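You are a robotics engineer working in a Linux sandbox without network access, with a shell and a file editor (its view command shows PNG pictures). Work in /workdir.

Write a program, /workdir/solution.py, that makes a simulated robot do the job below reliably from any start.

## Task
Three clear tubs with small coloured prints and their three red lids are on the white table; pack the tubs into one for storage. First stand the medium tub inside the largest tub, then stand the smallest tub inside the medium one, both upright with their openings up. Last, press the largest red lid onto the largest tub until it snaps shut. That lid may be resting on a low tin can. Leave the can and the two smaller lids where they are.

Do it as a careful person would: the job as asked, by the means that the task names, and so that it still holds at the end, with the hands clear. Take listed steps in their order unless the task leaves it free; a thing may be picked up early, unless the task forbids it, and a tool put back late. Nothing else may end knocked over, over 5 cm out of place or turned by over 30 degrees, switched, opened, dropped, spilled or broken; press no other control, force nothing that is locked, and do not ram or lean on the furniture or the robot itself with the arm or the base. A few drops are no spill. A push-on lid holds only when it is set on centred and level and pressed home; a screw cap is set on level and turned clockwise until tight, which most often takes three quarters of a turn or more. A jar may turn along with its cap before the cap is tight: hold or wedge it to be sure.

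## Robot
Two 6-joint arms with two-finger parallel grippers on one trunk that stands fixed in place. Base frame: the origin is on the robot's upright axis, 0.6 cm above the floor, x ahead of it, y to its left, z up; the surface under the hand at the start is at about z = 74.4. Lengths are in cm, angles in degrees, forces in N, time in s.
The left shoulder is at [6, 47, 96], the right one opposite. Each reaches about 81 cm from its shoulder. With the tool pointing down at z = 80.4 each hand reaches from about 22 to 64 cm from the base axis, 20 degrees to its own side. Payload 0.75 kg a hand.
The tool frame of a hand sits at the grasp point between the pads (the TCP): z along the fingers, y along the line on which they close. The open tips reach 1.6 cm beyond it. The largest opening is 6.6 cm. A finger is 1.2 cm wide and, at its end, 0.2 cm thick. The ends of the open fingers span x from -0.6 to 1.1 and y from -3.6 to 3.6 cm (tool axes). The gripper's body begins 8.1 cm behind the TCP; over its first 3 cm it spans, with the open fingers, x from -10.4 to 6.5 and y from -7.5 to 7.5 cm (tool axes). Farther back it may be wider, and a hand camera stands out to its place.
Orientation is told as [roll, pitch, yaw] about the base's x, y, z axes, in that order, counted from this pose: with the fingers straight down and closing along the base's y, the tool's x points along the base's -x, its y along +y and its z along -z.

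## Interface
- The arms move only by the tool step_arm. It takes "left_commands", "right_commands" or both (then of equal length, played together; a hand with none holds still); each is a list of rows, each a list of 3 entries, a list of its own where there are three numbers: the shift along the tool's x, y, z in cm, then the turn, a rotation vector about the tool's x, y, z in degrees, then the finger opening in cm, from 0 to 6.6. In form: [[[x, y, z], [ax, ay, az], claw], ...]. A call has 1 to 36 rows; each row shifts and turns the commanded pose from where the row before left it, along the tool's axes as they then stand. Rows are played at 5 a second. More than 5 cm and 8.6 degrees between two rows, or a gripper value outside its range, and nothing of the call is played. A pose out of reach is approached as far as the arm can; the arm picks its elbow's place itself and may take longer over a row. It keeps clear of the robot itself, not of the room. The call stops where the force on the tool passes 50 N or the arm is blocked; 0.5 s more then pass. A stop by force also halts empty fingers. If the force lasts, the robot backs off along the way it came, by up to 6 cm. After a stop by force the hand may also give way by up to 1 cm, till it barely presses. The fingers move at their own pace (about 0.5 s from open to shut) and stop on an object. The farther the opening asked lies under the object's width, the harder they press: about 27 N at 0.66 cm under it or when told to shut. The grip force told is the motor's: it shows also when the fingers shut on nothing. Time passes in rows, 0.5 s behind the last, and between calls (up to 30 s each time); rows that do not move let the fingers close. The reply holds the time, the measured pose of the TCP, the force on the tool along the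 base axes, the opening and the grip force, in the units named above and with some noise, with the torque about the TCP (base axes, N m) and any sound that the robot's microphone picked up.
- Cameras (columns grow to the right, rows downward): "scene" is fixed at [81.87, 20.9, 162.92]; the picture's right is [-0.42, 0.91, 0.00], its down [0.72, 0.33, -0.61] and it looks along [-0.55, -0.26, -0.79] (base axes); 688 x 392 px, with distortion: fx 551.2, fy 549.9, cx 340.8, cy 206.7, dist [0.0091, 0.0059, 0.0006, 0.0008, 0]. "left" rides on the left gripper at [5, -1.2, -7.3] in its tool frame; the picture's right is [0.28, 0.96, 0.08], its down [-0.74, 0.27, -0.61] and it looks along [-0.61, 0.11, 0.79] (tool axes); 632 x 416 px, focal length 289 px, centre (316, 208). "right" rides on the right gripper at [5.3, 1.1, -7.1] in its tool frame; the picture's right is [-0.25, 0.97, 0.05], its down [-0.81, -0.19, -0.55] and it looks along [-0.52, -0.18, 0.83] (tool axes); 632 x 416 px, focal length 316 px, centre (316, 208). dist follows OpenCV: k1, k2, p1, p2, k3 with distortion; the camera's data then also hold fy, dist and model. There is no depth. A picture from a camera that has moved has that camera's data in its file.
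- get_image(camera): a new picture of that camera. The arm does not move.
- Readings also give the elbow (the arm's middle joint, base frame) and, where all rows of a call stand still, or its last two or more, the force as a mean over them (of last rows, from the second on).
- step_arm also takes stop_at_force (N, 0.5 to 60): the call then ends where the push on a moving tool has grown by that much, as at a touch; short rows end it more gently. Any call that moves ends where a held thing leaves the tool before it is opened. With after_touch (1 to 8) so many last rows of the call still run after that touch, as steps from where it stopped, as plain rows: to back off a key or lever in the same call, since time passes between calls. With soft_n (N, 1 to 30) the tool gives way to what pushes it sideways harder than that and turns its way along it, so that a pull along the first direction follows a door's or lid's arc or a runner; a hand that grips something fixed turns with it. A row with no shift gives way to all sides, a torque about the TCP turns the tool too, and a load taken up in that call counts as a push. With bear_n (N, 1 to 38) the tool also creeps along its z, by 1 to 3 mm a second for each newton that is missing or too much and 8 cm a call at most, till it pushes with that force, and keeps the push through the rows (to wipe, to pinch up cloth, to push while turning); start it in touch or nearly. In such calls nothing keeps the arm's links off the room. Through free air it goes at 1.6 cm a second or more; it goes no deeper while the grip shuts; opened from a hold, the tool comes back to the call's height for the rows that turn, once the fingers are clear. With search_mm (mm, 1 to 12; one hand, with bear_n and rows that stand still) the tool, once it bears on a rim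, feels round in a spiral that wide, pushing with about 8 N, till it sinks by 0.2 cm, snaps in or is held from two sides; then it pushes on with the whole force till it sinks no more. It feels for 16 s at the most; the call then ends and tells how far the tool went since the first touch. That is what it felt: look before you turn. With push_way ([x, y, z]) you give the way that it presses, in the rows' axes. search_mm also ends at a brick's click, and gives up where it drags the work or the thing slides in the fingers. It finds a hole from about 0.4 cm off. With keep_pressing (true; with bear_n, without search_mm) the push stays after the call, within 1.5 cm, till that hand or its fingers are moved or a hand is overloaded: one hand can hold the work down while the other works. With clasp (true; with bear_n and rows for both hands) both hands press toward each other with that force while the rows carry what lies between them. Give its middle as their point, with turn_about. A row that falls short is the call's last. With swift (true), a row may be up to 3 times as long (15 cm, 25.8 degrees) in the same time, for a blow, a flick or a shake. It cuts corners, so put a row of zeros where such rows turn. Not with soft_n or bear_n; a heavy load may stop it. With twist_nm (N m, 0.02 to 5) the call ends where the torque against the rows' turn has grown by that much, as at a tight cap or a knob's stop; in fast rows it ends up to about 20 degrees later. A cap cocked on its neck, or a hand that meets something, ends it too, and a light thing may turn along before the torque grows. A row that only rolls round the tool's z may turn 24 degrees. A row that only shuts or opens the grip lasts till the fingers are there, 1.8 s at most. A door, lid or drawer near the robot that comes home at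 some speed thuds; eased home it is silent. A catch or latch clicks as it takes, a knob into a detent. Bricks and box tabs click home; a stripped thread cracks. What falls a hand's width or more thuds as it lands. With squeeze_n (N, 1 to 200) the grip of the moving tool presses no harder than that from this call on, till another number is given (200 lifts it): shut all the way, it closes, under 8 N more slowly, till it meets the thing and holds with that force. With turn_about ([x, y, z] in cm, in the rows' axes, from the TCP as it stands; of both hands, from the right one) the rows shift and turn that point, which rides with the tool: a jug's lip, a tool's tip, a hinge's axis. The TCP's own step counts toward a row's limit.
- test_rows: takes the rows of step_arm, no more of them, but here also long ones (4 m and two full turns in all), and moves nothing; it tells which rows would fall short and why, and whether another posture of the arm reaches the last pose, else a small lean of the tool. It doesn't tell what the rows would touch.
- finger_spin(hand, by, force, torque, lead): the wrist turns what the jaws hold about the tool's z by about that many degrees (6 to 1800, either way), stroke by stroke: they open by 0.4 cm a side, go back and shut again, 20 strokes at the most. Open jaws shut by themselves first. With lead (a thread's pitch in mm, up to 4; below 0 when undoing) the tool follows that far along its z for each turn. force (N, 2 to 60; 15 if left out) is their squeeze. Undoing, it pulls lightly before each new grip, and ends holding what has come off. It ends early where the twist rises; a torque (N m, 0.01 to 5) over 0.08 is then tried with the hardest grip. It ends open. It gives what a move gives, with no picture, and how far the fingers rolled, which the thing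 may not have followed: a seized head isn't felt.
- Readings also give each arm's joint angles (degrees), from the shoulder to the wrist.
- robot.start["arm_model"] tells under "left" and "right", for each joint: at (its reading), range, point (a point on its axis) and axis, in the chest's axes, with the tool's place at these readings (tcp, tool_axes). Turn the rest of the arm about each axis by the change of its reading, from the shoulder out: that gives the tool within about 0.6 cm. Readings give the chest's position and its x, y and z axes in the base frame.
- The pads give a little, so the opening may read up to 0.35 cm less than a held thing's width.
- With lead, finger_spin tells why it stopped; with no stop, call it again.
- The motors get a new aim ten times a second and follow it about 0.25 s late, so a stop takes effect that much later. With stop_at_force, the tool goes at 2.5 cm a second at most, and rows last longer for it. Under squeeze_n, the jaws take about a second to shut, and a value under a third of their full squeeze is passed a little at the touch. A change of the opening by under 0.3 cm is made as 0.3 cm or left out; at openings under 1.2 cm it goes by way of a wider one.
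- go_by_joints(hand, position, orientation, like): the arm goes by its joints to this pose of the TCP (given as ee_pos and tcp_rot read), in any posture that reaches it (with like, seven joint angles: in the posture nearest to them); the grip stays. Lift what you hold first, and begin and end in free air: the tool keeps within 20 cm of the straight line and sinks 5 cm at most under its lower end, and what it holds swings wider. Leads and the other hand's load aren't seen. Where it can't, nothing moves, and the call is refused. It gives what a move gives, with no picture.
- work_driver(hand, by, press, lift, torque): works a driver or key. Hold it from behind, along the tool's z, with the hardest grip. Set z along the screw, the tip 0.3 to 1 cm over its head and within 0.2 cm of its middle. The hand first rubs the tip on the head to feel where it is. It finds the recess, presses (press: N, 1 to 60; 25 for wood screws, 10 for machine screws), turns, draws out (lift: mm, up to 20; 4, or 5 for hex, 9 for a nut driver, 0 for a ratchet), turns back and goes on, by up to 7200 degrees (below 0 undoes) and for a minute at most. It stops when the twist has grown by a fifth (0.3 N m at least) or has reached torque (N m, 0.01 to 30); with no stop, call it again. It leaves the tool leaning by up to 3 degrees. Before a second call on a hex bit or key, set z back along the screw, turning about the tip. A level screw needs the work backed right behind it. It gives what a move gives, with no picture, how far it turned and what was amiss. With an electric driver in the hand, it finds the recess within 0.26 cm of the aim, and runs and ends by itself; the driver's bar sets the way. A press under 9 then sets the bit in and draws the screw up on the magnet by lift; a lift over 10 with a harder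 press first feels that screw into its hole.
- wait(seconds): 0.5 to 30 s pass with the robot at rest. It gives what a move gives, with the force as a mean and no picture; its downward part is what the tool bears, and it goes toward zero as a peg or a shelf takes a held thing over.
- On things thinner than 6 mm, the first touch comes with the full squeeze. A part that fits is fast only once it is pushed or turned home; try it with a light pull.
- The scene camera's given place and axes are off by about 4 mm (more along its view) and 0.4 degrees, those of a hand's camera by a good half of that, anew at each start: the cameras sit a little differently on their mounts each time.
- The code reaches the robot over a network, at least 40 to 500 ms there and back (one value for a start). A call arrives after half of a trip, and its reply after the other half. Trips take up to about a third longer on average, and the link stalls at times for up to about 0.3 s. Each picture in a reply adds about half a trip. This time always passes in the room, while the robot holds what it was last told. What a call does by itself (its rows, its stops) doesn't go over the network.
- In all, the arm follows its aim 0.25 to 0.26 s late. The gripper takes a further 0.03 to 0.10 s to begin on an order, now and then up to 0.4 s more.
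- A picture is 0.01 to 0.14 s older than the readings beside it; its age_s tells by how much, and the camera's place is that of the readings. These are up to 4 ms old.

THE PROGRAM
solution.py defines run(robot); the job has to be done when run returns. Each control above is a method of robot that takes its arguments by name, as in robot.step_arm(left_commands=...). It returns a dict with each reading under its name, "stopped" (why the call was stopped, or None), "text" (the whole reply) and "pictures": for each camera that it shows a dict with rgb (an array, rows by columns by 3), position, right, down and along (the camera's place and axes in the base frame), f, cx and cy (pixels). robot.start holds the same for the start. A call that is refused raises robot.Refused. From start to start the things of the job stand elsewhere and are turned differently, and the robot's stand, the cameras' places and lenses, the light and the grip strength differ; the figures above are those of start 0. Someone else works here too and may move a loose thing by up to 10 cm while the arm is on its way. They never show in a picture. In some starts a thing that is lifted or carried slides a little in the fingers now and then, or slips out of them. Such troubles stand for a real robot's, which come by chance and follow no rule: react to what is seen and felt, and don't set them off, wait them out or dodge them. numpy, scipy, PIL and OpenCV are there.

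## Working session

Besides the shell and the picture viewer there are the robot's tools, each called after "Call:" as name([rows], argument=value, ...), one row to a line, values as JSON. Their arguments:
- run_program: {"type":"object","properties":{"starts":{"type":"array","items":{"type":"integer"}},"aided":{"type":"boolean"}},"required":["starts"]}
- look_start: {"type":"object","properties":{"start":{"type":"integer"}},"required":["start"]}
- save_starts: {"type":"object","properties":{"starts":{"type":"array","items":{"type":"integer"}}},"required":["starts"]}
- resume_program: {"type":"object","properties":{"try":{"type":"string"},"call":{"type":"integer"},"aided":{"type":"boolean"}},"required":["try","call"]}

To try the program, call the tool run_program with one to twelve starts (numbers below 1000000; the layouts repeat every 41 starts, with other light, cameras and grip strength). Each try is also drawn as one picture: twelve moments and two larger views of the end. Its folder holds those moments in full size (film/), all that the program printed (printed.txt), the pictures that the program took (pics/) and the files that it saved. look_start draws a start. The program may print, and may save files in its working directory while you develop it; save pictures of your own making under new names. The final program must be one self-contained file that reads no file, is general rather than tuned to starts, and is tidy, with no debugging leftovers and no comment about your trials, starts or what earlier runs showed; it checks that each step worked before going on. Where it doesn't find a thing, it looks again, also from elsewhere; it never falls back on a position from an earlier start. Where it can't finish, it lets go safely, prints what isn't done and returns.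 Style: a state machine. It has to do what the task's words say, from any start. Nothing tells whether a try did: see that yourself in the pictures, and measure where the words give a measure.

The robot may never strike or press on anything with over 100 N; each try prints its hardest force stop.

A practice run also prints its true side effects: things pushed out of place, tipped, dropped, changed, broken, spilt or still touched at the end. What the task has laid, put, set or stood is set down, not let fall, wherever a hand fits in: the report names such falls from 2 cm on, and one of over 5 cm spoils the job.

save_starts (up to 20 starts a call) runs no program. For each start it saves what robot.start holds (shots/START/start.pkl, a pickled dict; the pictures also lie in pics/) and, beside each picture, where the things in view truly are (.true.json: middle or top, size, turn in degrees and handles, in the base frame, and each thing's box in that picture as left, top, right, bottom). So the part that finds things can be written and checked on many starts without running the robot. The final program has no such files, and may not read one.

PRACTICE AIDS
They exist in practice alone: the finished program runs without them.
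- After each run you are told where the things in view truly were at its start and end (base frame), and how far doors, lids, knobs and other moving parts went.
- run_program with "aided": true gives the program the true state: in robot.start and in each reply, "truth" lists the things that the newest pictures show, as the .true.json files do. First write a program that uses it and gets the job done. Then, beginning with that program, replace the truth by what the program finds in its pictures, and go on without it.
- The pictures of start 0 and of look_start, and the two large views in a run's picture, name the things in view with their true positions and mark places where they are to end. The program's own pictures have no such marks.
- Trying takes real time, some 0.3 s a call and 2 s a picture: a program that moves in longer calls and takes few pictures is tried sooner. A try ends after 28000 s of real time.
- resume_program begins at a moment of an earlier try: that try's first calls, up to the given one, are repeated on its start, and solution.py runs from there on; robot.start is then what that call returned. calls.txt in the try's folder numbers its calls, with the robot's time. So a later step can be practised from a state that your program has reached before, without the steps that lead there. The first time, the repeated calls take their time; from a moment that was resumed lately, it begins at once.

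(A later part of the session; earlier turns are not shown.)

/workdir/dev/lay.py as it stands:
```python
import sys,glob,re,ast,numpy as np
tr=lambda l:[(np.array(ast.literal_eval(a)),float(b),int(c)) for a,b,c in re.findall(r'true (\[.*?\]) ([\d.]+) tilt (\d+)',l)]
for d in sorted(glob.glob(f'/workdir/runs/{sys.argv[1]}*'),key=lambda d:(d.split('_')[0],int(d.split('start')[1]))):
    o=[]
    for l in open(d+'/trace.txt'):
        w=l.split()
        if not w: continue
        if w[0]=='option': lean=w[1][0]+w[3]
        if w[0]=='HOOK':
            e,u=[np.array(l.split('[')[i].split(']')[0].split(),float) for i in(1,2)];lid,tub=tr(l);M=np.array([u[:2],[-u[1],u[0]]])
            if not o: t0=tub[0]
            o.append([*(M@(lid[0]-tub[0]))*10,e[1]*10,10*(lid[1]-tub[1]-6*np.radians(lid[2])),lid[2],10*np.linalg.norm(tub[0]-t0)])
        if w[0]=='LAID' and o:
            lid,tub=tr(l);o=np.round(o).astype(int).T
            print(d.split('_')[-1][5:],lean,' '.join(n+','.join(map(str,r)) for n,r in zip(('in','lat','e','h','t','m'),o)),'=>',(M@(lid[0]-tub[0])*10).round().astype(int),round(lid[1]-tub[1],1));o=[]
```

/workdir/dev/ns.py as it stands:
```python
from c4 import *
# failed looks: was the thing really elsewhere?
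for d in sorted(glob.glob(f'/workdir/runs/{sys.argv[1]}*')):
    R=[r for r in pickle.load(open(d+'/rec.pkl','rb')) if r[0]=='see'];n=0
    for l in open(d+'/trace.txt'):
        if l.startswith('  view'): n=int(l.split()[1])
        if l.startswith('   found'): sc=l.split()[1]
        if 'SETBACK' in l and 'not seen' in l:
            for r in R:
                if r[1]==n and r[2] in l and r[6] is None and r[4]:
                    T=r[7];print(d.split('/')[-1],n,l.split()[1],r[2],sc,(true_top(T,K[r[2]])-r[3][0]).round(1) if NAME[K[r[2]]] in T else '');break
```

Call:
run_program(starts=[0,2,3,7,8,10,11,12,15,71,39,57], aided=true)

```text
start 0: the program ran to its end; ended at 257 s after 169 calls; force stops 0; side effects: none; picture: runs/032_start0/film.png
truly, at the start (base frame, cm): medium printed tub middle [53.4, -27.1, 77.1], turned -178.0 degrees; tub large top [52.1, -9.4, 74.6], turned 138.0 degrees; small printed tub middle [35.5, -19.8, 76.5], turned -49.0 degrees; tub medium top [53.4, -27.1, 74.6], turned -178.0 degrees; large printed tub middle [52.1, -9.4, 77.7], turned 138.0 degrees; large lid middle [40.4, 25.3, 78.3], turned -70.0 degrees; small lid middle [67.0, -14.1, 74.8], turned -123.0 degrees; porridge oats box middle [61.4, -49.8, 85.6], turned -40.0 degrees; medium lid middle [69.3, -33.7, 74.8], turned -102.0 degrees
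truly, at the end (base frame, cm): medium printed tub middle [52.2, -9.4, 77.4], turned -162.0 degrees; large printed tub middle [51.9, -9.2, 77.7], turned 139.0 degrees; porridge oats box middle [61.4, -49.8, 85.6], turned -40.0 degrees; kitchen scale middle [30.5, 69.0, 75.2], turned -85.0 degrees; can of tuna middle [40.4, 25.3, 76.2], turned -70.0 degrees
grasp: the right arm stopped in row 8 (right hand): the held thing left the tool; the commanded pose is now the measured one
Done: the tubs are nested and the lid is snapped on.

start 2: the program ran to its end; ended at 181 s after 127 calls; force stops 0; side effects: none; picture: runs/032_start2/film.png
truly, at the start (base frame, cm): medium printed tub middle [58.2, -21.9, 77.8], turned 113.0 degrees; tub large top [55.3, 1.8, 75.3], turned -117.0 degrees; small printed tub middle [43.0, -11.1, 77.2], turned 163.0 degrees; tub medium top [58.2, -21.9, 75.3], turned 113.0 degrees; large printed tub middle [55.3, 1.8, 78.4], turned -117.0 degrees; large lid middle [53.0, 21.8, 79.0], turned -42.0 degrees; can of tuna middle [53.0, 21.8, 76.9], turned -42.0 degrees
truly, at the end (base frame, cm): medium printed tub middle [54.9, 1.6, 78.1], turned 122.0 degrees; large printed tub middle [55.3, 1.4, 78.4], turned -111.0 degrees; kitchen scale tare button middle [30.5, 45.2, 76.9], slid to -0.0 (shut 0.0, open 0.2); kitchen scale middle [34.8, 54.5, 75.9], turned -57.0 degrees
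truly, parts that move: kitchen scale tare button slides from 0 (shut) to 2 (open) mm: -0 at the start, -0 to -0 on the way, -0 at the end; washing-up liquid pump slides from 0 (shut) to 13 (open) mm: -0 at the start, -0 to -0 on the way, -0 at the end
Done: the tubs are nested and the lid is snapped on.

start 3: the program ran to its end; ended at 165 s after 126 calls; force stops 0; side effects: none; picture: runs/032_start3/film.png
truly, at the start (base frame, cm): medium printed tub middle [44.9, -3.7, 76.8], turned 106.0 degrees; tub large top [41.2, 16.0, 74.3], turned 72.0 degrees; small printed tub middle [24.6, -9.4, 76.2], turned -6.0 degrees; tub medium top [44.9, -3.7, 74.3], turned 106.0 degrees; large printed tub middle [41.2, 16.0, 77.4], turned 72.0 degrees; large lid middle [39.6, 32.8, 78.0], turned -114.0 degrees; can of tuna middle [39.6, 32.8, 75.9], turned -114.0 degrees; small lid middle [57.5, 3.6, 74.5], turned -140.0 degrees; medium lid middle [60.3, -12.6, 74.5], turned -122.0 degrees
truly, at the end (base frame, cm): medium printed tub middle [41.0, 15.8, 77.1], turned 149.0 degrees; large printed tub middle [41.0, 15.9, 77.4], turned 72.0 degrees; can of tuna middle [39.6, 32.8, 75.9], turned -114.0 degrees; kitchen scale tare button middle [22.9, 62.4, 75.9], slid to -0.0 (shut 0.0, open 0.2); kitchen scale middle [28.9, 70.7, 74.9], turned -69.0 degrees; large lid middle [41.0, 15.9, 80.6], turned -141.0 degrees
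truly, parts that move: kitchen scale tare button slides from 0 (shut) to 2 (open) mm: -0 at the start, -0 to -0 on the way, -0 at the end
Done: the tubs are nested and the lid is snapped on.

start 7: the program ran to its end; ended at 364 s after 233 calls; force stops 0; side effects: tuna can was pushed out of place; picture: runs/032_start7/film.png
truly, at the start (base frame, cm): medium printed tub middle [18.6, -109.4, 78.6], turned -149.0 degrees; tub large top [47.5, -84.0, 76.1], turned 2.0 degrees; small printed tub middle [11.2, -92.6, 78.0], turned 59.0 degrees; tub medium top [18.6, -109.4, 76.1], turned -149.0 degrees; large printed tub middle [47.5, -84.0, 79.2], turned 2.0 degrees; washing-up liquid pump middle [43.5, -61.3, 93.7], slid to -0.0 (shut 0.0, open 1.3); washing-up liquid middle [43.2, -60.1, 83.2], turned 17.0 degrees
truly, at the end (base frame, cm): medium printed tub middle [47.6, -84.2, 78.9], turned -117.0 degrees; tub large top [47.5, -83.8, 76.1], turned 6.0 degrees; small printed tub middle [48.2, -83.8, 78.6], turned 106.0 degrees; tub medium top [47.6, -84.2, 76.4], turned -117.0 degrees; large printed tub middle [47.5, -83.8, 79.2], turned 6.0 degrees; washing-up liquid pump middle [43.5, -61.3, 93.7], slid to -0.0 (shut 0.0, open 1.3); washing-up liquid middle [43.2, -60.1, 83.2], turned 17.0 degrees; funnel middle [60.4, -55.6, 82.1], turned -122.0 degrees
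truly, parts that move: washing-up liquid pump slides from 0 (shut) to 13 (open) mm: -0 at the start, -0 to -0 on the way, -0 at the end
grasp: the fingers missed the rim of the large lid
grasp: the fingers missed the rim of the large lid
approach: the large lid lies otherwise than planned for
approach: the large lid lies otherwise than planned for
grasp: the fingers missed the rim of the large lid
approach: the large lid lies otherwise than planned for
grasp: the fingers do not get down over the large lid
grasp: the fingers do not get down over the large lid
carry: the right arm stopped in row 3 (right hand): the held thing left the tool; the commanded pose is now the measured one
Not done: the large lid is not snapped on

start 8: the program ran to its end; ended at 209 s after 127 calls; force stops 0; side effects: none; picture: runs/032_start8/film.png
truly, at the start (base frame, cm): medium printed tub middle [34.6, -11.1, 78.6], turned -108.0 degrees; tub large top [34.6, 4.7, 76.1], turned -83.0 degrees; small printed tub middle [21.8, -11.8, 78.0], turned 96.0 degrees; tub medium top [34.6, -11.1, 76.1], turned -108.0 degrees; large printed tub middle [34.6, 4.7, 79.2], turned -83.0 degrees; washing-up liquid pump middle [56.5, -41.6, 93.7], slid to -0.0 (shut 0.0, open 1.3); porridge oats box middle [47.1, -57.0, 85.8], turned -71.0 degrees; large lid middle [47.9, 29.6, 79.7], turned -130.0 degrees; washing-up liquid middle [57.3, -40.7, 83.1], turned -43.0 degrees; can of tuna middle [47.9, 29.6, 77.7], turned -130.0 degrees; small lid middle [52.0, -0.9, 76.2], turned -142.0 degrees; medium lid middle [54.7, -20.5, 76.2], turned -130.0 degrees
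truly, at the end (base frame, cm): medium printed tub middle [33.9, 4.3, 78.9], turned -96.0 degrees; small printed tub middle [33.3, 4.1, 78.6], turned 38.0 degrees; tub medium top [33.9, 4.3, 76.4], turned -96.0 degrees; large printed tub middle [34.0, 4.7, 79.2], turned -82.0 degrees; porridge oats box middle [47.1, -57.0, 85.8], turned -71.0 degrees; washing-up liquid pump middle [56.5, -41.6, 93.7], slid to -0.0 (shut 0.0, open 1.3); kitchen scale tare button middle [25.8, 63.6, 77.7], slid to -0.0 (shut 0.0, open 0.2); washing-up liquid middle [57.3, -40.7, 83.1], turned -43.0 degrees; kitchen scale middle [34.4, 69.1, 76.7], turned -90.0 degrees; can of tuna middle [47.9, 29.6, 77.7], turned -130.0 degrees
truly, parts that move: washing-up liquid pump slides from 0 (shut) to 13 (open) mm: -0 at the start, -0 to -0 on the way, -0 at the end; kitchen scale tare button slides from 0 (shut) to 2 (open) mm: -0 at the start, -0 to -0 on the way, -0 at the end
Done: the tubs are nested and the lid is snapped on.

start 10: the program ran to its end; ended at 427 s after 237 calls; force stops 2, the hardest at 50 N; side effects: none; picture: runs/032_start10/film.png
truly, at the start (base frame, cm): medium printed tub middle [47.4, -16.1, 77.4], turned 112.0 degrees; tub large top [44.8, -2.1, 74.9], turned -22.0 degrees; small printed tub middle [24.3, 10.6, 76.8], turned -106.0 degrees; tub medium top [47.4, -16.1, 74.9], turned 112.0 degrees; large printed tub middle [44.8, -2.1, 78.0], turned -22.0 degrees; large lid middle [40.1, 18.7, 78.6], turned -88.0 degrees; can of tuna middle [40.1, 18.7, 76.5], turned -88.0 degrees; medium lid middle [61.6, -15.4, 75.1], turned -72.0 degrees; small lid middle [63.2, 2.6, 75.1], turned -37.0 degrees; porridge oats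 box middle [62.1, -35.4, 85.0], turned 36.0 degrees; kitchen roll middle [73.7, -5.4, 86.1], turned -32.0 degrees
truly, at the end (base frame, cm): medium printed tub middle [45.1, -2.3, 77.7], turned 122.0 degrees; large printed tub middle [44.9, -2.5, 78.0], turned -24.0 degrees; kitchen scale tare button middle [34.9, 58.3, 76.5], slid to -0.0 (shut 0.0, open 0.2); kitchen scale middle [41.6, 66.0, 75.5], turned -73.0 degrees; porridge oats box middle [62.1, -35.4, 85.0], turned 36.0 degrees; can of tuna middle [40.1, 18.7, 76.5], turned -88.0 degrees
truly, parts that move: kitchen scale tare button slides from 0 (shut) to 2 (open) mm: -0 at the start, -0 to -0 on the way, -0 at the end
press: the lid does not snap
press: the lid does not snap
press: the lid does not snap
Done: the tubs are nested and the lid is snapped on.

start 11: the program ran to its end; ended at 400 s after 259 calls; force stops 0; side effects: none; picture: runs/032_start11/film.png
truly, at the start (base frame, cm): medium printed tub middle [49.1, -20.8, 77.1], turned 135.0 degrees; tub large top [43.4, -2.3, 74.6], turned -101.0 degrees; small printed tub middle [29.2, -18.4, 76.5], turned 155.0 degrees; tub medium top [49.1, -20.8, 74.6], turned 135.0 degrees; large printed tub middle [43.4, -2.3, 77.7], turned -101.0 degrees; washing-up liquid pump middle [60.7, -42.1, 92.2], slid to -0.0 (shut 0.0, open 1.3); washing-up liquid middle [61.5, -41.2, 81.7], turned -40.0 degrees; large lid middle [57.1, 11.6, 78.3], turned -128.0 degrees; medium lid middle [61.6, -27.9, 74.8], turned -98.0 degrees; can of tuna middle [57.1, 11.6, 76.2], turned -128.0 degrees; kitchen roll middle [72.2, -17.1, 85.8], turned -74.0 degrees; small lid middle [60.8, -11.7, 74.8], turned -39.0 degrees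; porridge oats box middle [53.4, -62.7, 85.9], turned -101.0 degrees
truly, at the end (base frame, cm): medium printed tub middle [42.4, -3.9, 77.4], turned 169.0 degrees; small printed tub middle [42.1, -3.6, 77.1], turned 86.0 degrees; large printed tub middle [42.0, -3.9, 77.7], turned -95.0 degrees; washing-up liquid pump middle [60.7, -42.1, 92.2], slid to -0.0 (shut 0.0, open 1.3); porridge oats box middle [53.4, -62.7, 85.9], turned -101.0 degrees; washing-up liquid middle [61.5, -41.2, 81.7], turned -40.0 degrees
truly, parts that move: washing-up liquid pump slides from 0 (shut) to 13 (open) mm: -0 at the start, -0 to -0 on the way, -0 at the end; kitchen scale tare button slides from 0 (shut) to 2 (open) mm: -0 at the start, -0 to -0 on the way, -0 at the end
approach: the small tub is not seen where it was
lay_lid: the left arm stopped in row 7 (left hand): the held thing left the tool; the commanded pose is now the measured one
approach: the large lid lies otherwise than planned for
grasp: the left arm stopped in row 5 (left hand): the held thing left the tool; the commanded pose is now the measured one
approach: the large lid lies otherwise than planned for
carry: the large tub has moved
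Done: the tubs are nested and the lid is snapped on.

start 12: the program ran to its end; ended at 225 s after 158 calls; force stops 0; side effects: none; picture: runs/032_start12/film.png
truly, at the start (base frame, cm): medium printed tub middle [54.7, -23.2, 77.9], turned -121.0 degrees; tub large top [61.1, 13.5, 75.4], turned 61.0 degrees; small printed tub middle [39.8, 5.0, 77.3], turned 44.0 degrees; tub medium top [54.7, -23.2, 75.4], turned -121.0 degrees; large printed tub middle [61.1, 13.5, 78.5], turned 61.0 degrees; porridge oats box middle [64.2, -55.0, 85.4], turned -76.0 degrees; large lid middle [39.1, 25.1, 79.1], turned -98.0 degrees
truly, at the end (base frame, cm): medium printed tub middle [61.2, 14.1, 78.2], turned -96.0 degrees; large printed tub middle [61.0, 14.3, 78.5], turned 61.0 degrees; kitchen scale middle [28.6, 63.8, 76.0], turned -110.0 degrees; can of tuna middle [39.1, 25.1, 77.0], turned -98.0 degrees; porridge oats box middle [64.2, -55.0, 85.4], turned -76.0 degrees
approach: the medium tub is not seen where it was
Done: the tubs are nested and the lid is snapped on.

start 15: the program ran to its end; ended at 172 s after 128 calls; force stops 0; side effects: none; picture: runs/032_start15/film.png
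truly, at the start (base frame, cm): medium printed tub middle [45.0, -8.8, 77.6], turned -51.0 degrees; tub large top [48.4, 9.1, 75.1], turned 77.0 degrees; small printed tub middle [22.9, 9.2, 77.0], turned -104.0 degrees; tub medium top [45.0, -8.8, 75.1], turned -51.0 degrees; large printed tub middle [48.4, 9.1, 78.2], turned 77.0 degrees; large lid middle [38.2, 31.9, 78.8], turned -119.0 degrees; can of tuna middle [38.2, 31.9, 76.7], turned -119.0 degrees; kitchen roll middle [65.8, 30.8, 86.3], turned -89.0 degrees
truly, at the end (base frame, cm): medium printed tub middle [48.2, 9.3, 77.9], turned -13.0 degrees; small printed tub middle [48.1, 9.0, 77.6], turned -19.0 degrees; large printed tub middle [47.9, 9.3, 78.2], turned 77.0 degrees; can of tuna middle [38.2, 31.9, 76.7], turned -119.0 degrees; kitchen scale middle [25.8, 63.2, 75.7], turned -140.0 degrees; kitchen roll middle [65.8, 30.8, 86.3], turned -89.0 degrees
Done: the tubs are nested and the lid is snapped on.

start 71: the program ran to its end; ended at 322 s after 237 calls; force stops 2, the hardest at 54 N; side effects: none; picture: runs/032_start71/film.png
truly, at the start (base frame, cm): medium printed tub middle [52.3, -36.0, 77.4], turned -2.0 degrees; tub large top [43.6, -5.7, 74.9], turned -96.0 degrees; small printed tub middle [26.7, -16.1, 76.8], turned 127.0 degrees; tub medium top [52.3, -36.0, 74.9], turned -2.0 degrees; large printed tub middle [43.6, -5.7, 78.0], turned -96.0 degrees; large lid middle [55.6, 23.6, 78.6], turned -106.0 degrees; porridge oats box middle [52.6, -55.8, 85.6], turned -81.0 degrees; can of tuna middle [55.6, 23.6, 76.5], turned -106.0 degrees
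truly, at the end (base frame, cm): medium printed tub middle [43.9, -6.1, 77.7], turned 64.0 degrees; small printed tub middle [43.6, -5.7, 77.4], turned 118.0 degrees; large printed tub middle [43.6, -5.9, 78.0], turned -96.0 degrees; porridge oats box middle [52.6, -55.8, 85.6], turned -81.0 degrees; kitchen scale tare button middle [31.2, 63.8, 76.5], slid to -0.0 (shut 0.0, open 0.2); kitchen scale middle [40.1, 68.9, 75.5], turned -93.0 degrees
truly, parts that move: kitchen scale tare button slides from 0 (shut) to 2 (open) mm: -0 at the start, -0 to -0 on the way, -0 at the end
press: the lid does not snap
press: the lid does not snap
press: the lid does not snap
Done: the tubs are nested and the lid is snapped on.

start 39: the program ran to its end; ended at 221 s after 142 calls; force stops 0; side effects: none; picture: runs/032_start39/film.png
truly, at the start (base frame, cm): medium printed tub middle [70.0, -22.0, 78.3], turned 68.0 degrees; tub large top [53.1, -0.6, 75.8], turned 105.0 degrees; small printed tub middle [37.3, -5.9, 77.7], turned 70.0 degrees; tub medium top [70.0, -22.0, 75.8], turned 68.0 degrees; large printed tub middle [53.1, -0.6, 78.9], turned 105.0 degrees; porridge oats box middle [60.4, -49.9, 86.1], turned -56.0 degrees
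truly, at the end (base frame, cm): medium printed tub middle [50.8, -0.8, 78.6], turned 121.0 degrees; large printed tub middle [51.1, -1.0, 78.9], turned 118.0 degrees; kitchen scale tare button middle [36.1, 57.5, 77.4], slid to -0.0 (shut 0.0, open 0.2); porridge oats box middle [60.4, -49.9, 86.1], turned -56.0 degrees; kitchen scale middle [39.8, 67.0, 76.4], turned -54.0 degrees
truly, parts that move: kitchen scale tare button slides from 0 (shut) to 2 (open) mm: -0 at the start, -0 to -0 on the way, -0 at the end
approach: the small tub lies otherwise than planned for
scout: the large tub stands elsewhere than planned for
Done: the tubs are nested and the lid is snapped on.

start 57: the program ran to its end; ended at 278 s after 165 calls; force stops 0; side effects: none; picture: runs/032_start57/film.png
truly, at the start (base frame, cm): medium printed tub middle [66.3, -26.3, 78.5], turned -31.0 degrees; tub large top [62.1, -9.7, 76.0], turned 31.0 degrees; small printed tub middle [43.8, -5.6, 77.9], turned -74.0 degrees; tub medium top [66.3, -26.3, 76.0], turned -31.0 degrees; large printed tub middle [62.1, -9.7, 79.1], turned 31.0 degrees; large lid middle [56.1, 12.0, 79.7], turned -103.0 degrees; can of tuna middle [56.1, 12.0, 77.6], turned -103.0 degrees
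truly, at the end (base frame, cm): medium printed tub middle [62.0, -9.7, 78.8], turned 8.0 degrees; tub large top [62.0, -10.0, 76.0], turned 31.0 degrees; small printed tub middle [62.1, -10.1, 78.5], turned -159.0 degrees; tub medium top [62.0, -9.7, 76.3], turned 8.0 degrees; large printed tub middle [62.0, -10.0, 79.1], turned 31.0 degrees
truly, parts that move: kitchen scale tare button slides from 0 (shut) to 2 (open) mm: -0 at the start, -0 to -0 on the way, -0 at the end
approach: the large lid lies otherwise than planned for
carry: the left arm stopped in row 7 (left hand): the held thing left the tool; the commanded pose is now the measured one
approach: the large lid lies otherwise than planned for
Done: the tubs are nested and the lid is snapped on.
```

```bash
cd /workdir; python3 dev/sm.py 032; python3 dev/lay.py 032; cd dev; python3 ns.py 032
```

```text
032_start0 |r10(0.3) !!10:grasp right arm stopped in row 8 (right hand): held thing left tool!! search |r10(0.3) |r10(0.4) |l-10(4.3) put_down |r10(0.8) LAID@64(0.0,0.0,0.8,t0) F10:snap1 => Done: th
032_start2 |r-43(3.2) shift0.38 |r-43(2.7) shift0.36 |l-37(2.6) LAID@48(0.0,0.0,0.8,t0) F6:snap1 => Done: th
032_start3 |l-25(0.9) |l0(0.8) shift0.45 |l0(0.0) LAID@48(0.0,0.1,0.9,t2) F18:snap1 => Done: th
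032_start7 |r18(1.0) shift0.28 |r0(0.0) shift0.27 |r-18(2.5) !!38:grasp fingers missed rim of large lid!! |r-18(2.1) !!45:grasp fingers missed rim of large lid!! |r-25(2.7) !!50:approach large lid lies otherwise than planned for!! inm@51T |r25(3.3) !!55:approach large lid lies otherwise than planned for!! |r-43(5.8) !!62:grasp fingers missed rim of large lid!! |r-43(5.4) !!67:approach large lid lies otherwise than planned for!! inm@68T |r31(6.9) !!74:grasp fingers do not get down over large lid!! |r31(6.3) !!81:grasp fingers do not get down over large lid!! |r31(6.4) !!89:carry right arm stopped in row 3 (right hand): held thing left tool!! => Not done
032_start8 |r10(0.3) |r10(0.8) shift0.42 |l-10(0.2) LAID@48(-0.1,0.1,0.8,t1) F18:snap1 => Done: th
032_start10 |r10(0.3) |r10(1.1) |l-25(1.1) LAID@48(-0.5,-0.7,1.0,t3) F32:snap0 !!51:press lid does not snap!! F32:snap0 !!54:press lid does not snap!! F22:snap0 !!57:press lid does not snap!! |r-18(5.1) put_down |r-18(0.8) LAID@81(0.0,0.0,0.8,t0) F18:snap1 => Done: th
032_start11 |r10(0.6) |r-18(2.5) !!24:approach small tub is not seen where it was!! |r10(0.8) shift0.49 |l18(2.0) !!48:lay_lid left arm stopped in row 7 (left hand): held thing left tool!! |l18(2.0) !!54:approach large lid lies otherwise than planned for!! |l18(2.1) !!61:grasp left arm stopped in row 5 (left hand): held thing left tool!! |l18(2.1) !!67:approach large lid lies otherwise than planned for!! |l18(2.2) shift1.45 !!76:carry large tub has moved!! |l18(2.1) LAID@96(0.2,0.1,1.0,t3) F22:snap1 => Done: th
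032_start12 |r0(5.2) !!6:approach medium tub is not seen where it was!! |r-25(6.2) put_down |l-31(1.8) shift0.29 |l-31(1.4) shift0.28 |l-31(1.4) LAID@59(0.0,0.1,0.8,t0) F22:snap1 => Done: th
032_start15 |l-31(1.6) shift0.26 |l-18(0.8) |l0(0.3) shift0.41 LAID@48(0.1,0.2,0.9,t3) F22:snap1 => Done: th
032_start39 |r-37(4.0) shift0.47 |r-31(1.7) !!22:approach small tub lies otherwise than planned for!! |r-31(2.1) !!37:scout large tub stands elsewhere than planned for!! |l-31(1.7) LAID@54(-0.1,0.0,0.8,t0) F10:snap1 => Done: th
032_start57 |r-37(1.8) |r-37(2.0) shift0.26 |l-18(7.2) !!32:approach large lid lies otherwise than planned for!! |l-25(7.5) !!36:carry left arm stopped in row 7 (left hand): held thing left tool!! |r-37(3.0) !!42:approach large lid lies otherwise than planned for!! |r-37(3.5) LAID@59(0.0,0.2,0.9,t1) F18:snap1 => Done: th
032_start71 |r0(0.1) |r0(0.1) |l-31(1.4) LAID@48(0.0,0.3,1.0,t2) F32:snap0 !!51:press lid does not snap!! F32:snap0 !!54:press lid does not snap!! F26:snap0 !!57:press lid does not snap!! |r0(3.1) put_down |r0(0.1) shift0.57 LAID@81(0.2,-0.2,0.9,t3) F18:snap1 => Done: th
0 r10 in11,9,1,0 lat-2,-1,-1,0 e-1,-1,-1,0 h13,7,10,10 t9,8,6,2 m0,0,1,1 => [0 0] 0.8
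2 l-37 in10,9,1,-1 lat-1,-2,0,-1 e0,-1,0,-1 h16,7,7,9 t8,8,7,1 m0,0,2,2 => [0 0] 0.8
3 l0 in11,9,2,1 lat1,0,1,2 e0,0,0,1 h16,7,7,10 t8,8,7,2 m0,0,4,4 => [1 1] 0.9
8 l-10 in8,9,2,0 lat1,2,2,1 e1,1,1,0 h11,6,7,10 t8,7,6,2 m0,0,4,4 => [0 1] 0.8
10 l-25 in10,10,7,6 lat0,0,0,-1 e1,1,0,-1 h13,6,7,7 t9,9,7,3 m0,0,8,9 => [ 8 -1] 1.0
10 r-18 in10,10,2,-2 lat2,2,2,2 e1,1,1,1 h14,6,10,12 t9,9,6,1 m0,0,1,1 => [0 0] 0.8
11 l18 in10,8,2,2 lat2,1,0,1 e2,1,0,0 h9,7,7,7 t10,9,8,4 m0,0,2,4 => [2 1] 1.0
12 l-31 in6,6,0,-1 lat-2,0,0,0 e-2,0,-1,-2 h11,7,9,8 t7,8,5,1 m0,0,4,5 => [-1  0] 0.8
15 l0 in11,10,2,2 lat1,1,0,2 e0,0,-1,0 h15,6,7,7 t9,9,8,4 m0,0,2,3 => [2 2] 0.9
39 l-31 in9,9,0,-1 lat1,0,-1,-1 e1,0,-1,-1 h17,6,7,8 t8,7,7,3 m0,0,1,2 => [ 0 -1] 0.8
57 r-37 in11,10,2,2 lat-1,0,0,0 e-1,0,-1,0 h18,7,6,8 t8,8,7,2 m0,0,2,3 => [2 0] 0.9
71 l-31 in9,9,-2,-3 lat-1,-2,-1,-1 e1,0,0,0 h13,7,12,12 t9,7,5,1 m0,0,0,0 => [-3 -1] 1.0
71 r0 in10,10,2,3 lat1,0,0,-1 e0,0,1,0 h15,8,6,8 t8,8,8,3 m0,0,3,4 => [ 3 -1] 0.9
032_start11 24 approach small tub 0.19 [-2.4 -8.  -0.1]
032_start12 6 approach medium tub 0.16 [ 5.3  4.5 -0.3]
```

```bash
cd /workdir; wc -l src/*.py; cat src/p1_base.py; cat src/p4_arm.py
```

```text
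  124 src/p1_base.py
  356 src/p2_vision.py
   98 src/p3_room.py
  271 src/p4_arm.py
  219 src/p5_plan.py
  436 src/p6_job.py
 1504 total
"""Nest three clear tubs and snap the largest red lid onto the largest tub.

Lengths are in cm, angles in degrees and forces in N, in the robot's base frame.
The file runs from geometry over vision, the arm and the planner to the state machine (class Job).
"""
from typing import NamedTuple

import cv2
import numpy as np
from scipy import ndimage as ndi
from scipy.optimize import least_squares
from scipy.spatial.transform import Rotation as Rot

# ------------------------------------------------------------------------------------------------
# Things and geometry
# ------------------------------------------------------------------------------------------------

UP = np.array([0.0, 0.0, 1.0])
TABLE = 75.0  # rough height at which searches begin; the hand cameras measure every working height
TALL = 25.0   # how high a bystander on the table is taken to be at the most


class Kind(NamedTuple):
    """A round thing, described by the rim on which the fingers pinch it."""
    name: str
    radius: float   # of the rim's middle line
    height: float   # of the rim above the thing's foot
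    bite: float     # how far below the rim the fingertips grip
    opening: float  # of the fingers while they come down


LARGE = Kind("large tub", 5.63, 6.7, 1.0, 3.0)
MEDIUM = Kind("medium tub", 4.68, 5.5, 0.95, 3.0)
SMALL = Kind("small tub", 3.53, 4.3, 0.95, 3.0)
LID = Kind("large lid", 5.68, 1.0, 0.5, 4.2)
TUBS = (LARGE, MEDIUM, SMALL)
FLOOR = 0.3                                            # thickness of a tub's bottom
LID_OUTLINE = ((6.05, -1.0), (6.0, -0.15), (5.85, 0))  # radius and height of the lid's edges
LID_RESTING = 0.8                                      # top of a loose, seated lid above the tub's rim


class Disc(NamedTuple):
    """Where a rim lies: its centre and the unit vector of its axis."""
    centre: np.ndarray
    axis: np.ndarray = UP

    def moved(self, shift):
        return Disc(self.centre + shift, self.axis)

    def raised(self, height):
        return self.moved(height * self.axis)

    def levelled(self):
        """The disc without such tilt as may be an error of measurement."""
        return self if angle(self.axis, UP) > 11 else Disc(self.centre)

    def resembles(self, other):
        return norm((self.centre - other.centre) * [1, 1, 2]) < 4 and angle(self.axis, other.axis) < 11


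class Pose(NamedTuple):
    """Place and axes (as columns) of a tool; both may carry leading batch dimensions."""
    place: np.ndarray
    axes: np.ndarray

    def moved(self, shift):
        return Pose(self.place + shift, self.axes)

    def backed(self, distance):
        return self.moved(-distance * self.axes[..., 2])

    def to_tool(self, disc):
        return Disc((disc.centre - self.place) @ self.axes, disc.axis @ self.axes)

    def to_base(self, disc):
        return Disc(self.place + self.axes @ disc.centre, self.axes @ disc.axis)


def norm(vectors):
    return np.linalg.norm(vectors, axis=-1)


def unit(vectors):
    return vectors / np.maximum(norm(vectors), 1e-9)[..., None]


def apart(a, b):
    """Distance between places as seen from above."""
    return norm(a[..., :2] - b[..., :2])


def angle(a, b):
    return np.degrees(np.arccos(np.clip(a @ b, -1, 1)))


def wrap(degrees):
    return (degrees + 180) % 360 - 180


def turn(order, *angles):
    return Rot.from_euler(order, np.stack(np.broadcast_arrays(*angles), -1), degrees=True).as_matrix()


def swing(a, b):
    """The smallest rotation that takes the unit vector a to b."""
    return Rot.from_rotvec(unit(np.cross(a, b)) * angle(a, b), degrees=True).as_matrix()


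def spokes(count, axis=UP):
    """Unit vectors all round an axis, or round each of many."""
    a = np.arange(count)[:, None] * 2 * np.pi / count
    u = unit(np.cross([0, 1, 0], axis))
    return np.cos(a) * u[..., None, :] + np.sin(a) * np.cross(axis, u)[..., None, :]


def span(half, step):
    n = int(round(half / step))
    return np.arange(-n, n + 1) * step


def lattice(*ranges):
    return np.stack(np.meshgrid(*ranges, indexing="ij"), -1).reshape(-1, len(ranges))


# ------------------------------------------------------------------------------------------------
# The arms
# ------------------------------------------------------------------------------------------------

UPPER_ARM, FOREARM, WRIST, ELBOW_OFFSET = 30.6, 30.0, 19.98, 11.3
DOWN = np.diag([-1.0, 1.0, -1.0])  # tool axes at zero roll, pitch and yaw
FLANGE = turn("zy", 0, -90) @ DOWN
JOINT_RANGE = np.array([[-170, -70, -10, -110, 16, -169], [170, 67, 165, 110, 122, 169]])  # a little inside the stops
REACH = 60.2  # of the wrist from the shoulder, with the elbow still slightly bent
COMPLIANCE = np.array([0.33, 0.33, 0.2, 0.45, 0.45, 0.45])  # degrees per N m
FINGERS_OPEN, SQUEEZE = 6.6, 18.0
HAND_BALLS = np.array([  # x, y, z in tool axes, and radius
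    [0.3, 0, 0.5, 1.3], [0.3, 0, -2, 2.4], [0, 0, -5.5, 3.8], [0, 5.5, -9.8, 2.5], [0, -5.5, -9.8, 2.5],
    [-7.6, 0, -10, 3.2], [-3, 0, -11.5, 3.5], [4, 0, -9.7, 2.8], [0, 0, -15, 4], [0, 0, -20, 4]])


class Setback(Exception):
    """A step did not work out as planned."""


class Arm:
    """Kinematics of one arm.

    A station gives a pose as the wrist's bearing, distance and height from the shoulder, the tool's roll and
    pitch, and its yaw against that bearing. Straight lines between stations keep a held thing level.
    """

    def __init__(self, shoulder):
        self.shoulder = shoulder

    def station_of(self, pose):
        x, y, z = np.moveaxis(pose.backed(WRIST).place - self.shoulder, -1, 0)
        roll, pitch, yaw = Rot.from_matrix(pose.axes @ DOWN).as_euler("xyz", degrees=True).T
        bearing = np.degrees(np.arctan2(y, x))
        return np.stack([bearing, np.hypot(x, y), z, roll, pitch, wrap(yaw - bearing)], -1)

    def station_for(self, pose):
        """The station of a pose, the tool being tipped about its grasp point if the wrist cannot get so far."""
        wrist = pose.backed(WRIST).place
        for _ in range(20):
            wrist = self.shoulder + unit(wrist - self.shoulder) * min(norm(wrist - self.shoulder), REACH)
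            wrist = pose.place + WRIST * unit(wrist - pose.place)
        if angle(pose.axes[:, 2], unit(pose.place - wrist)) > 12:
            raise Setback("a pose is out of reach")
        return self.station_of(Pose(pose.place, swing(pose.axes[:, 2], unit(pose.place - wrist)) @ pose.axes))

    @staticmethod
    def joints_at(station):
        bearing, out, up, roll, pitch, yaw = station.T
        reach, rise = np.hypot(out, up), np.degrees(np.arctan2(up, out))
        upper, fore = (rise + side * np.degrees(np.arccos(np.clip((a * a + reach ** 2 - b * b) / (2 * a * reach), -1, 1)))
                       for side, a, b in ((1, UPPER_ARM, FOREARM), (-1, FOREARM, UPPER_ARM)))
        wrist = Rot.from_matrix(turn("zy", 0, fore) @ turn("xyz", roll, pitch, yaw) @ DOWN @ FLANGE.T)
        arm = np.stack([bearing, 90 - ELBOW_OFFSET - upper, upper - fore + ELBOW_OFFSET], -1)
        return np.concatenate([arm, wrist.as_euler("XYX", degrees=True)], -1)

    def elbow_at(self, joints):
        return self.shoulder + UPPER_ARM * turn("ZY", joints[..., 0], joints[..., 1] + ELBOW_OFFSET - 90)[..., 0]

    def pose_at(self, joints):
        fore = turn("ZY", joints[..., 0], joints[..., 1] + joints[..., 2] - 90)
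        axes = fore @ turn("XYX", *joints.T[3:]) @ FLANGE
        return Pose(self.elbow_at(joints) + FOREARM * fore[..., 0] + WRIST * axes[..., 2], axes)

    def balls_at(self, joints, load):
        """Balls that cover the hand, its load (balls in tool axes) and the arm's links, for rows of joints."""
        pose, elbow, balls = self.pose_at(joints), self.elbow_at(joints), np.r_[HAND_BALLS, load]
        links = [elbow + (end - elbow) * share for end, shares in (
            (pose.backed(WRIST).place, np.arange(0, 1, 0.15)), (self.shoulder, (0.2, 0.4))) for share in shares]
        points = np.concatenate([pose.place[:, None] + balls[:, :3] @ pose.axes.swapaxes(1, 2), np.stack(links, 1)], 1)
        return points, np.r_[balls[:, 3], np.full(len(links), 3.5)]


def joint_margin(joints):
    return np.minimum(joints - JOINT_RANGE[0], JOINT_RANGE[1] - joints).min(-1)


def stride(a, b):
    """How many rows a straight move between two stations takes at full pace."""
    bearing, out, up, roll, pitch, yaw = b - a
    shift = norm([np.radians(bearing) * (max(a[1], b[1]) + 5), out, up])
    return max(shift / 2.5, norm([roll, pitch]) / 4, abs(yaw) / 7, abs(yaw + bearing) / 7)


def sweep(stations, pace=1.0):
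    """The stations of every row on the way through the given ones, the first included."""
    legs = [np.linspace(a, b, int(stride(a, b) / pace) + 2)[1:] for a, b in zip(stations, stations[1:])]
    return np.concatenate([[stations[0]], *legs])


class Link:
    """The robot, with its latest readings."""

    def __init__(self, robot):
        self.robot = robot
        self.reply = robot.start
        self.snapped = False  # whether a snap has been heard

    def call(self, control, **arguments):
        self.reply = getattr(self.robot, control)(**arguments)
        self.snapped |= "snap" in self.reply["text"]
        return self.reply

    def picture(self, camera):
        return self.robot.get_image(camera=camera)["pictures"][camera]


class Hand(Arm):
    """One arm in motion. Its soft joints trail their command, so each is led by the lag that it has shown."""

    def __init__(self, link, side):
        start = link.robot.start
        super().__init__(np.add(start["chest position"], start["arm_model"][side]["point"][1]))
        self.link, self.side = link, side
        self.first_view, self.first_pose = View(start["pictures"][side]), self.pose
        self.camera_shift = camera_shift(self.first_view, self.first_pose)
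        self.vertical = UP  # as it seems to the camera: the hand's true axes are some degrees off their readings
        self.opening = FINGERS_OPEN
        self.sag = np.array([0, -1.6, -0.48, 0, 0, 0])                  # the part of each joint's lag that is steady
        self.friction = np.array([0.15, 1.34, 0.42, 0.14, 0.18, 0.15])  # and the part that goes with its way
        self.command = self.joints
        self.anchored = False  # whether the command is known exactly

    def reading(self, name):
        return np.array(self.link.reply[f"{self.side}_{name}"], float)

    @property
    def pose(self):
        return Pose(self.reading("ee_pos"), turn("xyz", *self.reading("tcp_rot")) @ DOWN)

    @property
    def station(self):
        return self.station_of(self.pose)

    @property
    def joints(self):
        return self.joints_at(self.station)

    def view(self):
        return View(self.link.picture(self.side), self.pose.axes @ self.camera_shift)

    def seeming(self, disc):
        """How a disc seems to lie to this hand's camera from where it is now."""
        return Pose(self.pose.place, swing(UP, self.vertical)).to_base(disc.moved(-self.pose.place))

    def actual(self, disc):
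        """How a disc lies that this hand's camera has just seen."""
        return Pose(self.pose.place, swing(self.vertical, UP)).to_base(disc.moved(-self.pose.place))

    def share_in_view(self, disc, radius):
        """How much of a ring, given in tool axes, lies within the camera's picture."""
        ring = self.first_pose.to_base(disc)
        whole = np.ones(self.first_view.rgb.shape[:2], np.float32)
        return self.first_view.read(whole, ring.centre + radius * spokes(60, ring.axis)).mean()

    def anchor(self):
        """Rise a little by an absolute move, after which the commanded pose is known exactly."""
        pose = self.pose.moved(2 * UP)
        try:
            self.link.call("go_by_joints", hand=self.side, position=pose.place.tolist(),
                           orientation=self.reading("tcp_rot").tolist(), like=self.reading("joint angles").tolist())
        except self.link.robot.Refused:
            pose = self.pose
        self.command, self.anchored = self.joints_at(self.station_of(pose)), True

    @staticmethod
    def lag_scale(joints):
        """The shoulder's lag grows with the arm's overhang; the other joints' lags stay as they are."""
        overhang = (UPPER_ARM * np.sin(np.radians(joints[..., 1] + ELBOW_OFFSET))
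                    + FOREARM * np.sin(np.radians(joints[..., 1] + joints[..., 2])))
        return np.where(np.arange(6) == 1, overhang[..., None] / 55, 1.0)

    def rows_through(self, commands, longest=4.5, widest=8.0):
        """Rows from the present command through the given ones, cut into pieces that the robot accepts."""
        chain = [self.command]
        for joints in commands:
            a, b = self.pose_at(chain[-1]), self.pose_at(joints)
            swivel = np.degrees(Rot.from_matrix(a.axes.T @ b.axes).magnitude())
            pieces = int(max(norm(b.place - a.place) / longest, swivel / widest)) + 1
            chain += list(np.linspace(chain[-1], joints, pieces + 1)[1:])
        places, axes = self.pose_at(np.array(chain))
        shifts = np.einsum("nij,ni->nj", axes[:-1], np.diff(places, axis=0))
        turns = Rot.from_matrix(axes[:-1].swapaxes(1, 2) @ axes[1:]).as_rotvec(degrees=True)
        return [[s.tolist(), t.tolist(), float(self.opening)] for s, t in zip(shifts.round(6), turns.round(6))]

    def accepts(self, stations):
        """Whether the robot itself finds a way through these stations in reach and clear of its body."""
        rows = self.rows_through(self.joints_at(sweep([self.station, *stations], 4.0))[1:], 99, 180)
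        try:
            return "short" not in self.link.robot.test_rows(**{f"{self.side}_commands": rows})["text"]
        except self.link.robot.Refused:
            return True

    def play(self, commands, **options):
        rows = self.rows_through(commands)
        for first in range(0, len(rows), 36):
            reply = self.link.call("step_arm", **options, **{f"{self.side}_commands": rows[first:first + 36]})
            if reply["stopped"]:
                self.command, self.anchored = self.joints, False
                raise Setback(f"the {self.side} arm {reply['stopped']}")
            if "out of reach" in reply["text"]:
                self.anchor()
                raise Setback(f"the {self.side} arm fell short of its way")
        self.command = commands[-1]

    def follow(self, stations, pace=1.0, touching=False):
        """Move through stations. Unless the hand may be touching something, the lags are learned anew."""
        path = self.joints_at(sweep([self.station, *stations], pace))
        if joint_margin(path[-1]) < -5:
            raise Setback(f"a pose is beyond the {self.side} arm")
        way = np.clip(np.diff(path, axis=0) / 0.05, -1, 1)
        lead = (self.sag + way * self.friction) * self.lag_scale(path[1:])
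        self.play([*(path[1:] + lead), path[-1] + lead[-1]])
        trace('  move', self.side, self.pose.place, 'err', self.pose.place - self.pose_at(path[-1]).place, 'lag', self.command - self.joints, 'way', way[-1].round(), 'F', self.reading('contact_force'), 'w', self.reading('width'), 'j4 %.0f' % path[-1, 2], record=('lag', path[-2], path[-1], self.command, self.joints, touching))
        if self.anchored and not touching:
            miss = np.clip(path[-1] - self.joints, -0.8, 0.8) * (abs(way[-1]) == 1)
            self.sag += 0.14 * miss
            self.friction += 0.04 * miss * way[-1]

    def glide(self, pose, pace=0.6, touching=False):
        self.follow([self.station_for(pose)], pace, touching)

    def settle(self, pose, tolerance, tries=4):
        """Go to a pose, and again until the readings are within the tolerance of it."""
        for _ in range(tries):
            self.glide(pose)
            if norm(self.pose.place - pose.place) < tolerance:
                break

    def relax(self):
        """Command the pose that the arm is in, so that it no longer pushes."""
        self.play([self.joints + self.sag * self.lag_scale(self.joints)])

    def wriggle(self):
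        """Roll to and fro about the fingers."""
        self.play([self.command + [0, 0, 0, 0, 0, roll] for roll in (6, -1, -7, 0, 7, 0, -6, 0)])

    def yielding(self, force):
        """How far the commands have to lie beyond the joints for the tool to push down with this force."""
        joints = self.joints
        levers = np.degrees(self.pose_at(joints - np.eye(6) / 2).place - self.pose_at(joints + np.eye(6) / 2).place)
        return COMPLIANCE * force * levers[:, 2] / 100

    def push_home(self):
        """Push down harder and harder until something snaps, gives way or the force is at its limit; then lift off."""
        rest, touch, per_newton = self.command, self.pose, self.yielding(1)
        try:
            for force in (6, 10, 14, 18, 22, 26, 32, 40):
                self.play([rest + force * per_newton] * 2)
                trace('  press', force, self.pose.place - touch.place, self.reading('contact_force'), self.link.snapped)
                if self.link.snapped or self.pose.place[2] < touch.place[2] - 2:
                    break
        except Setback:
            self.anchor()
        else:
            self.play([(rest + self.command) / 2, rest])
        self.glide(touch.moved(2 * UP), 0.3)

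    def seek(self):
        """Feel round in a spiral while pushing down, until what is under the fingers sinks in; then lift off."""
        self.anchored = False
        self.link.call("step_arm", bear_n=32, search_mm=8, push_way=(-UP @ self.pose.axes).tolist(),
                       **{f"{self.side}_commands": self.rows_through([self.command] * 5)})
        self.anchor()

    def grip(self, opening):
        self.opening = opening
        self.play([self.command] * 3, squeeze_n=SQUEEZE)
        trace('  grip', opening, self.pose.place, 'w', self.reading('width'), self.reading('gripper_force'))
```

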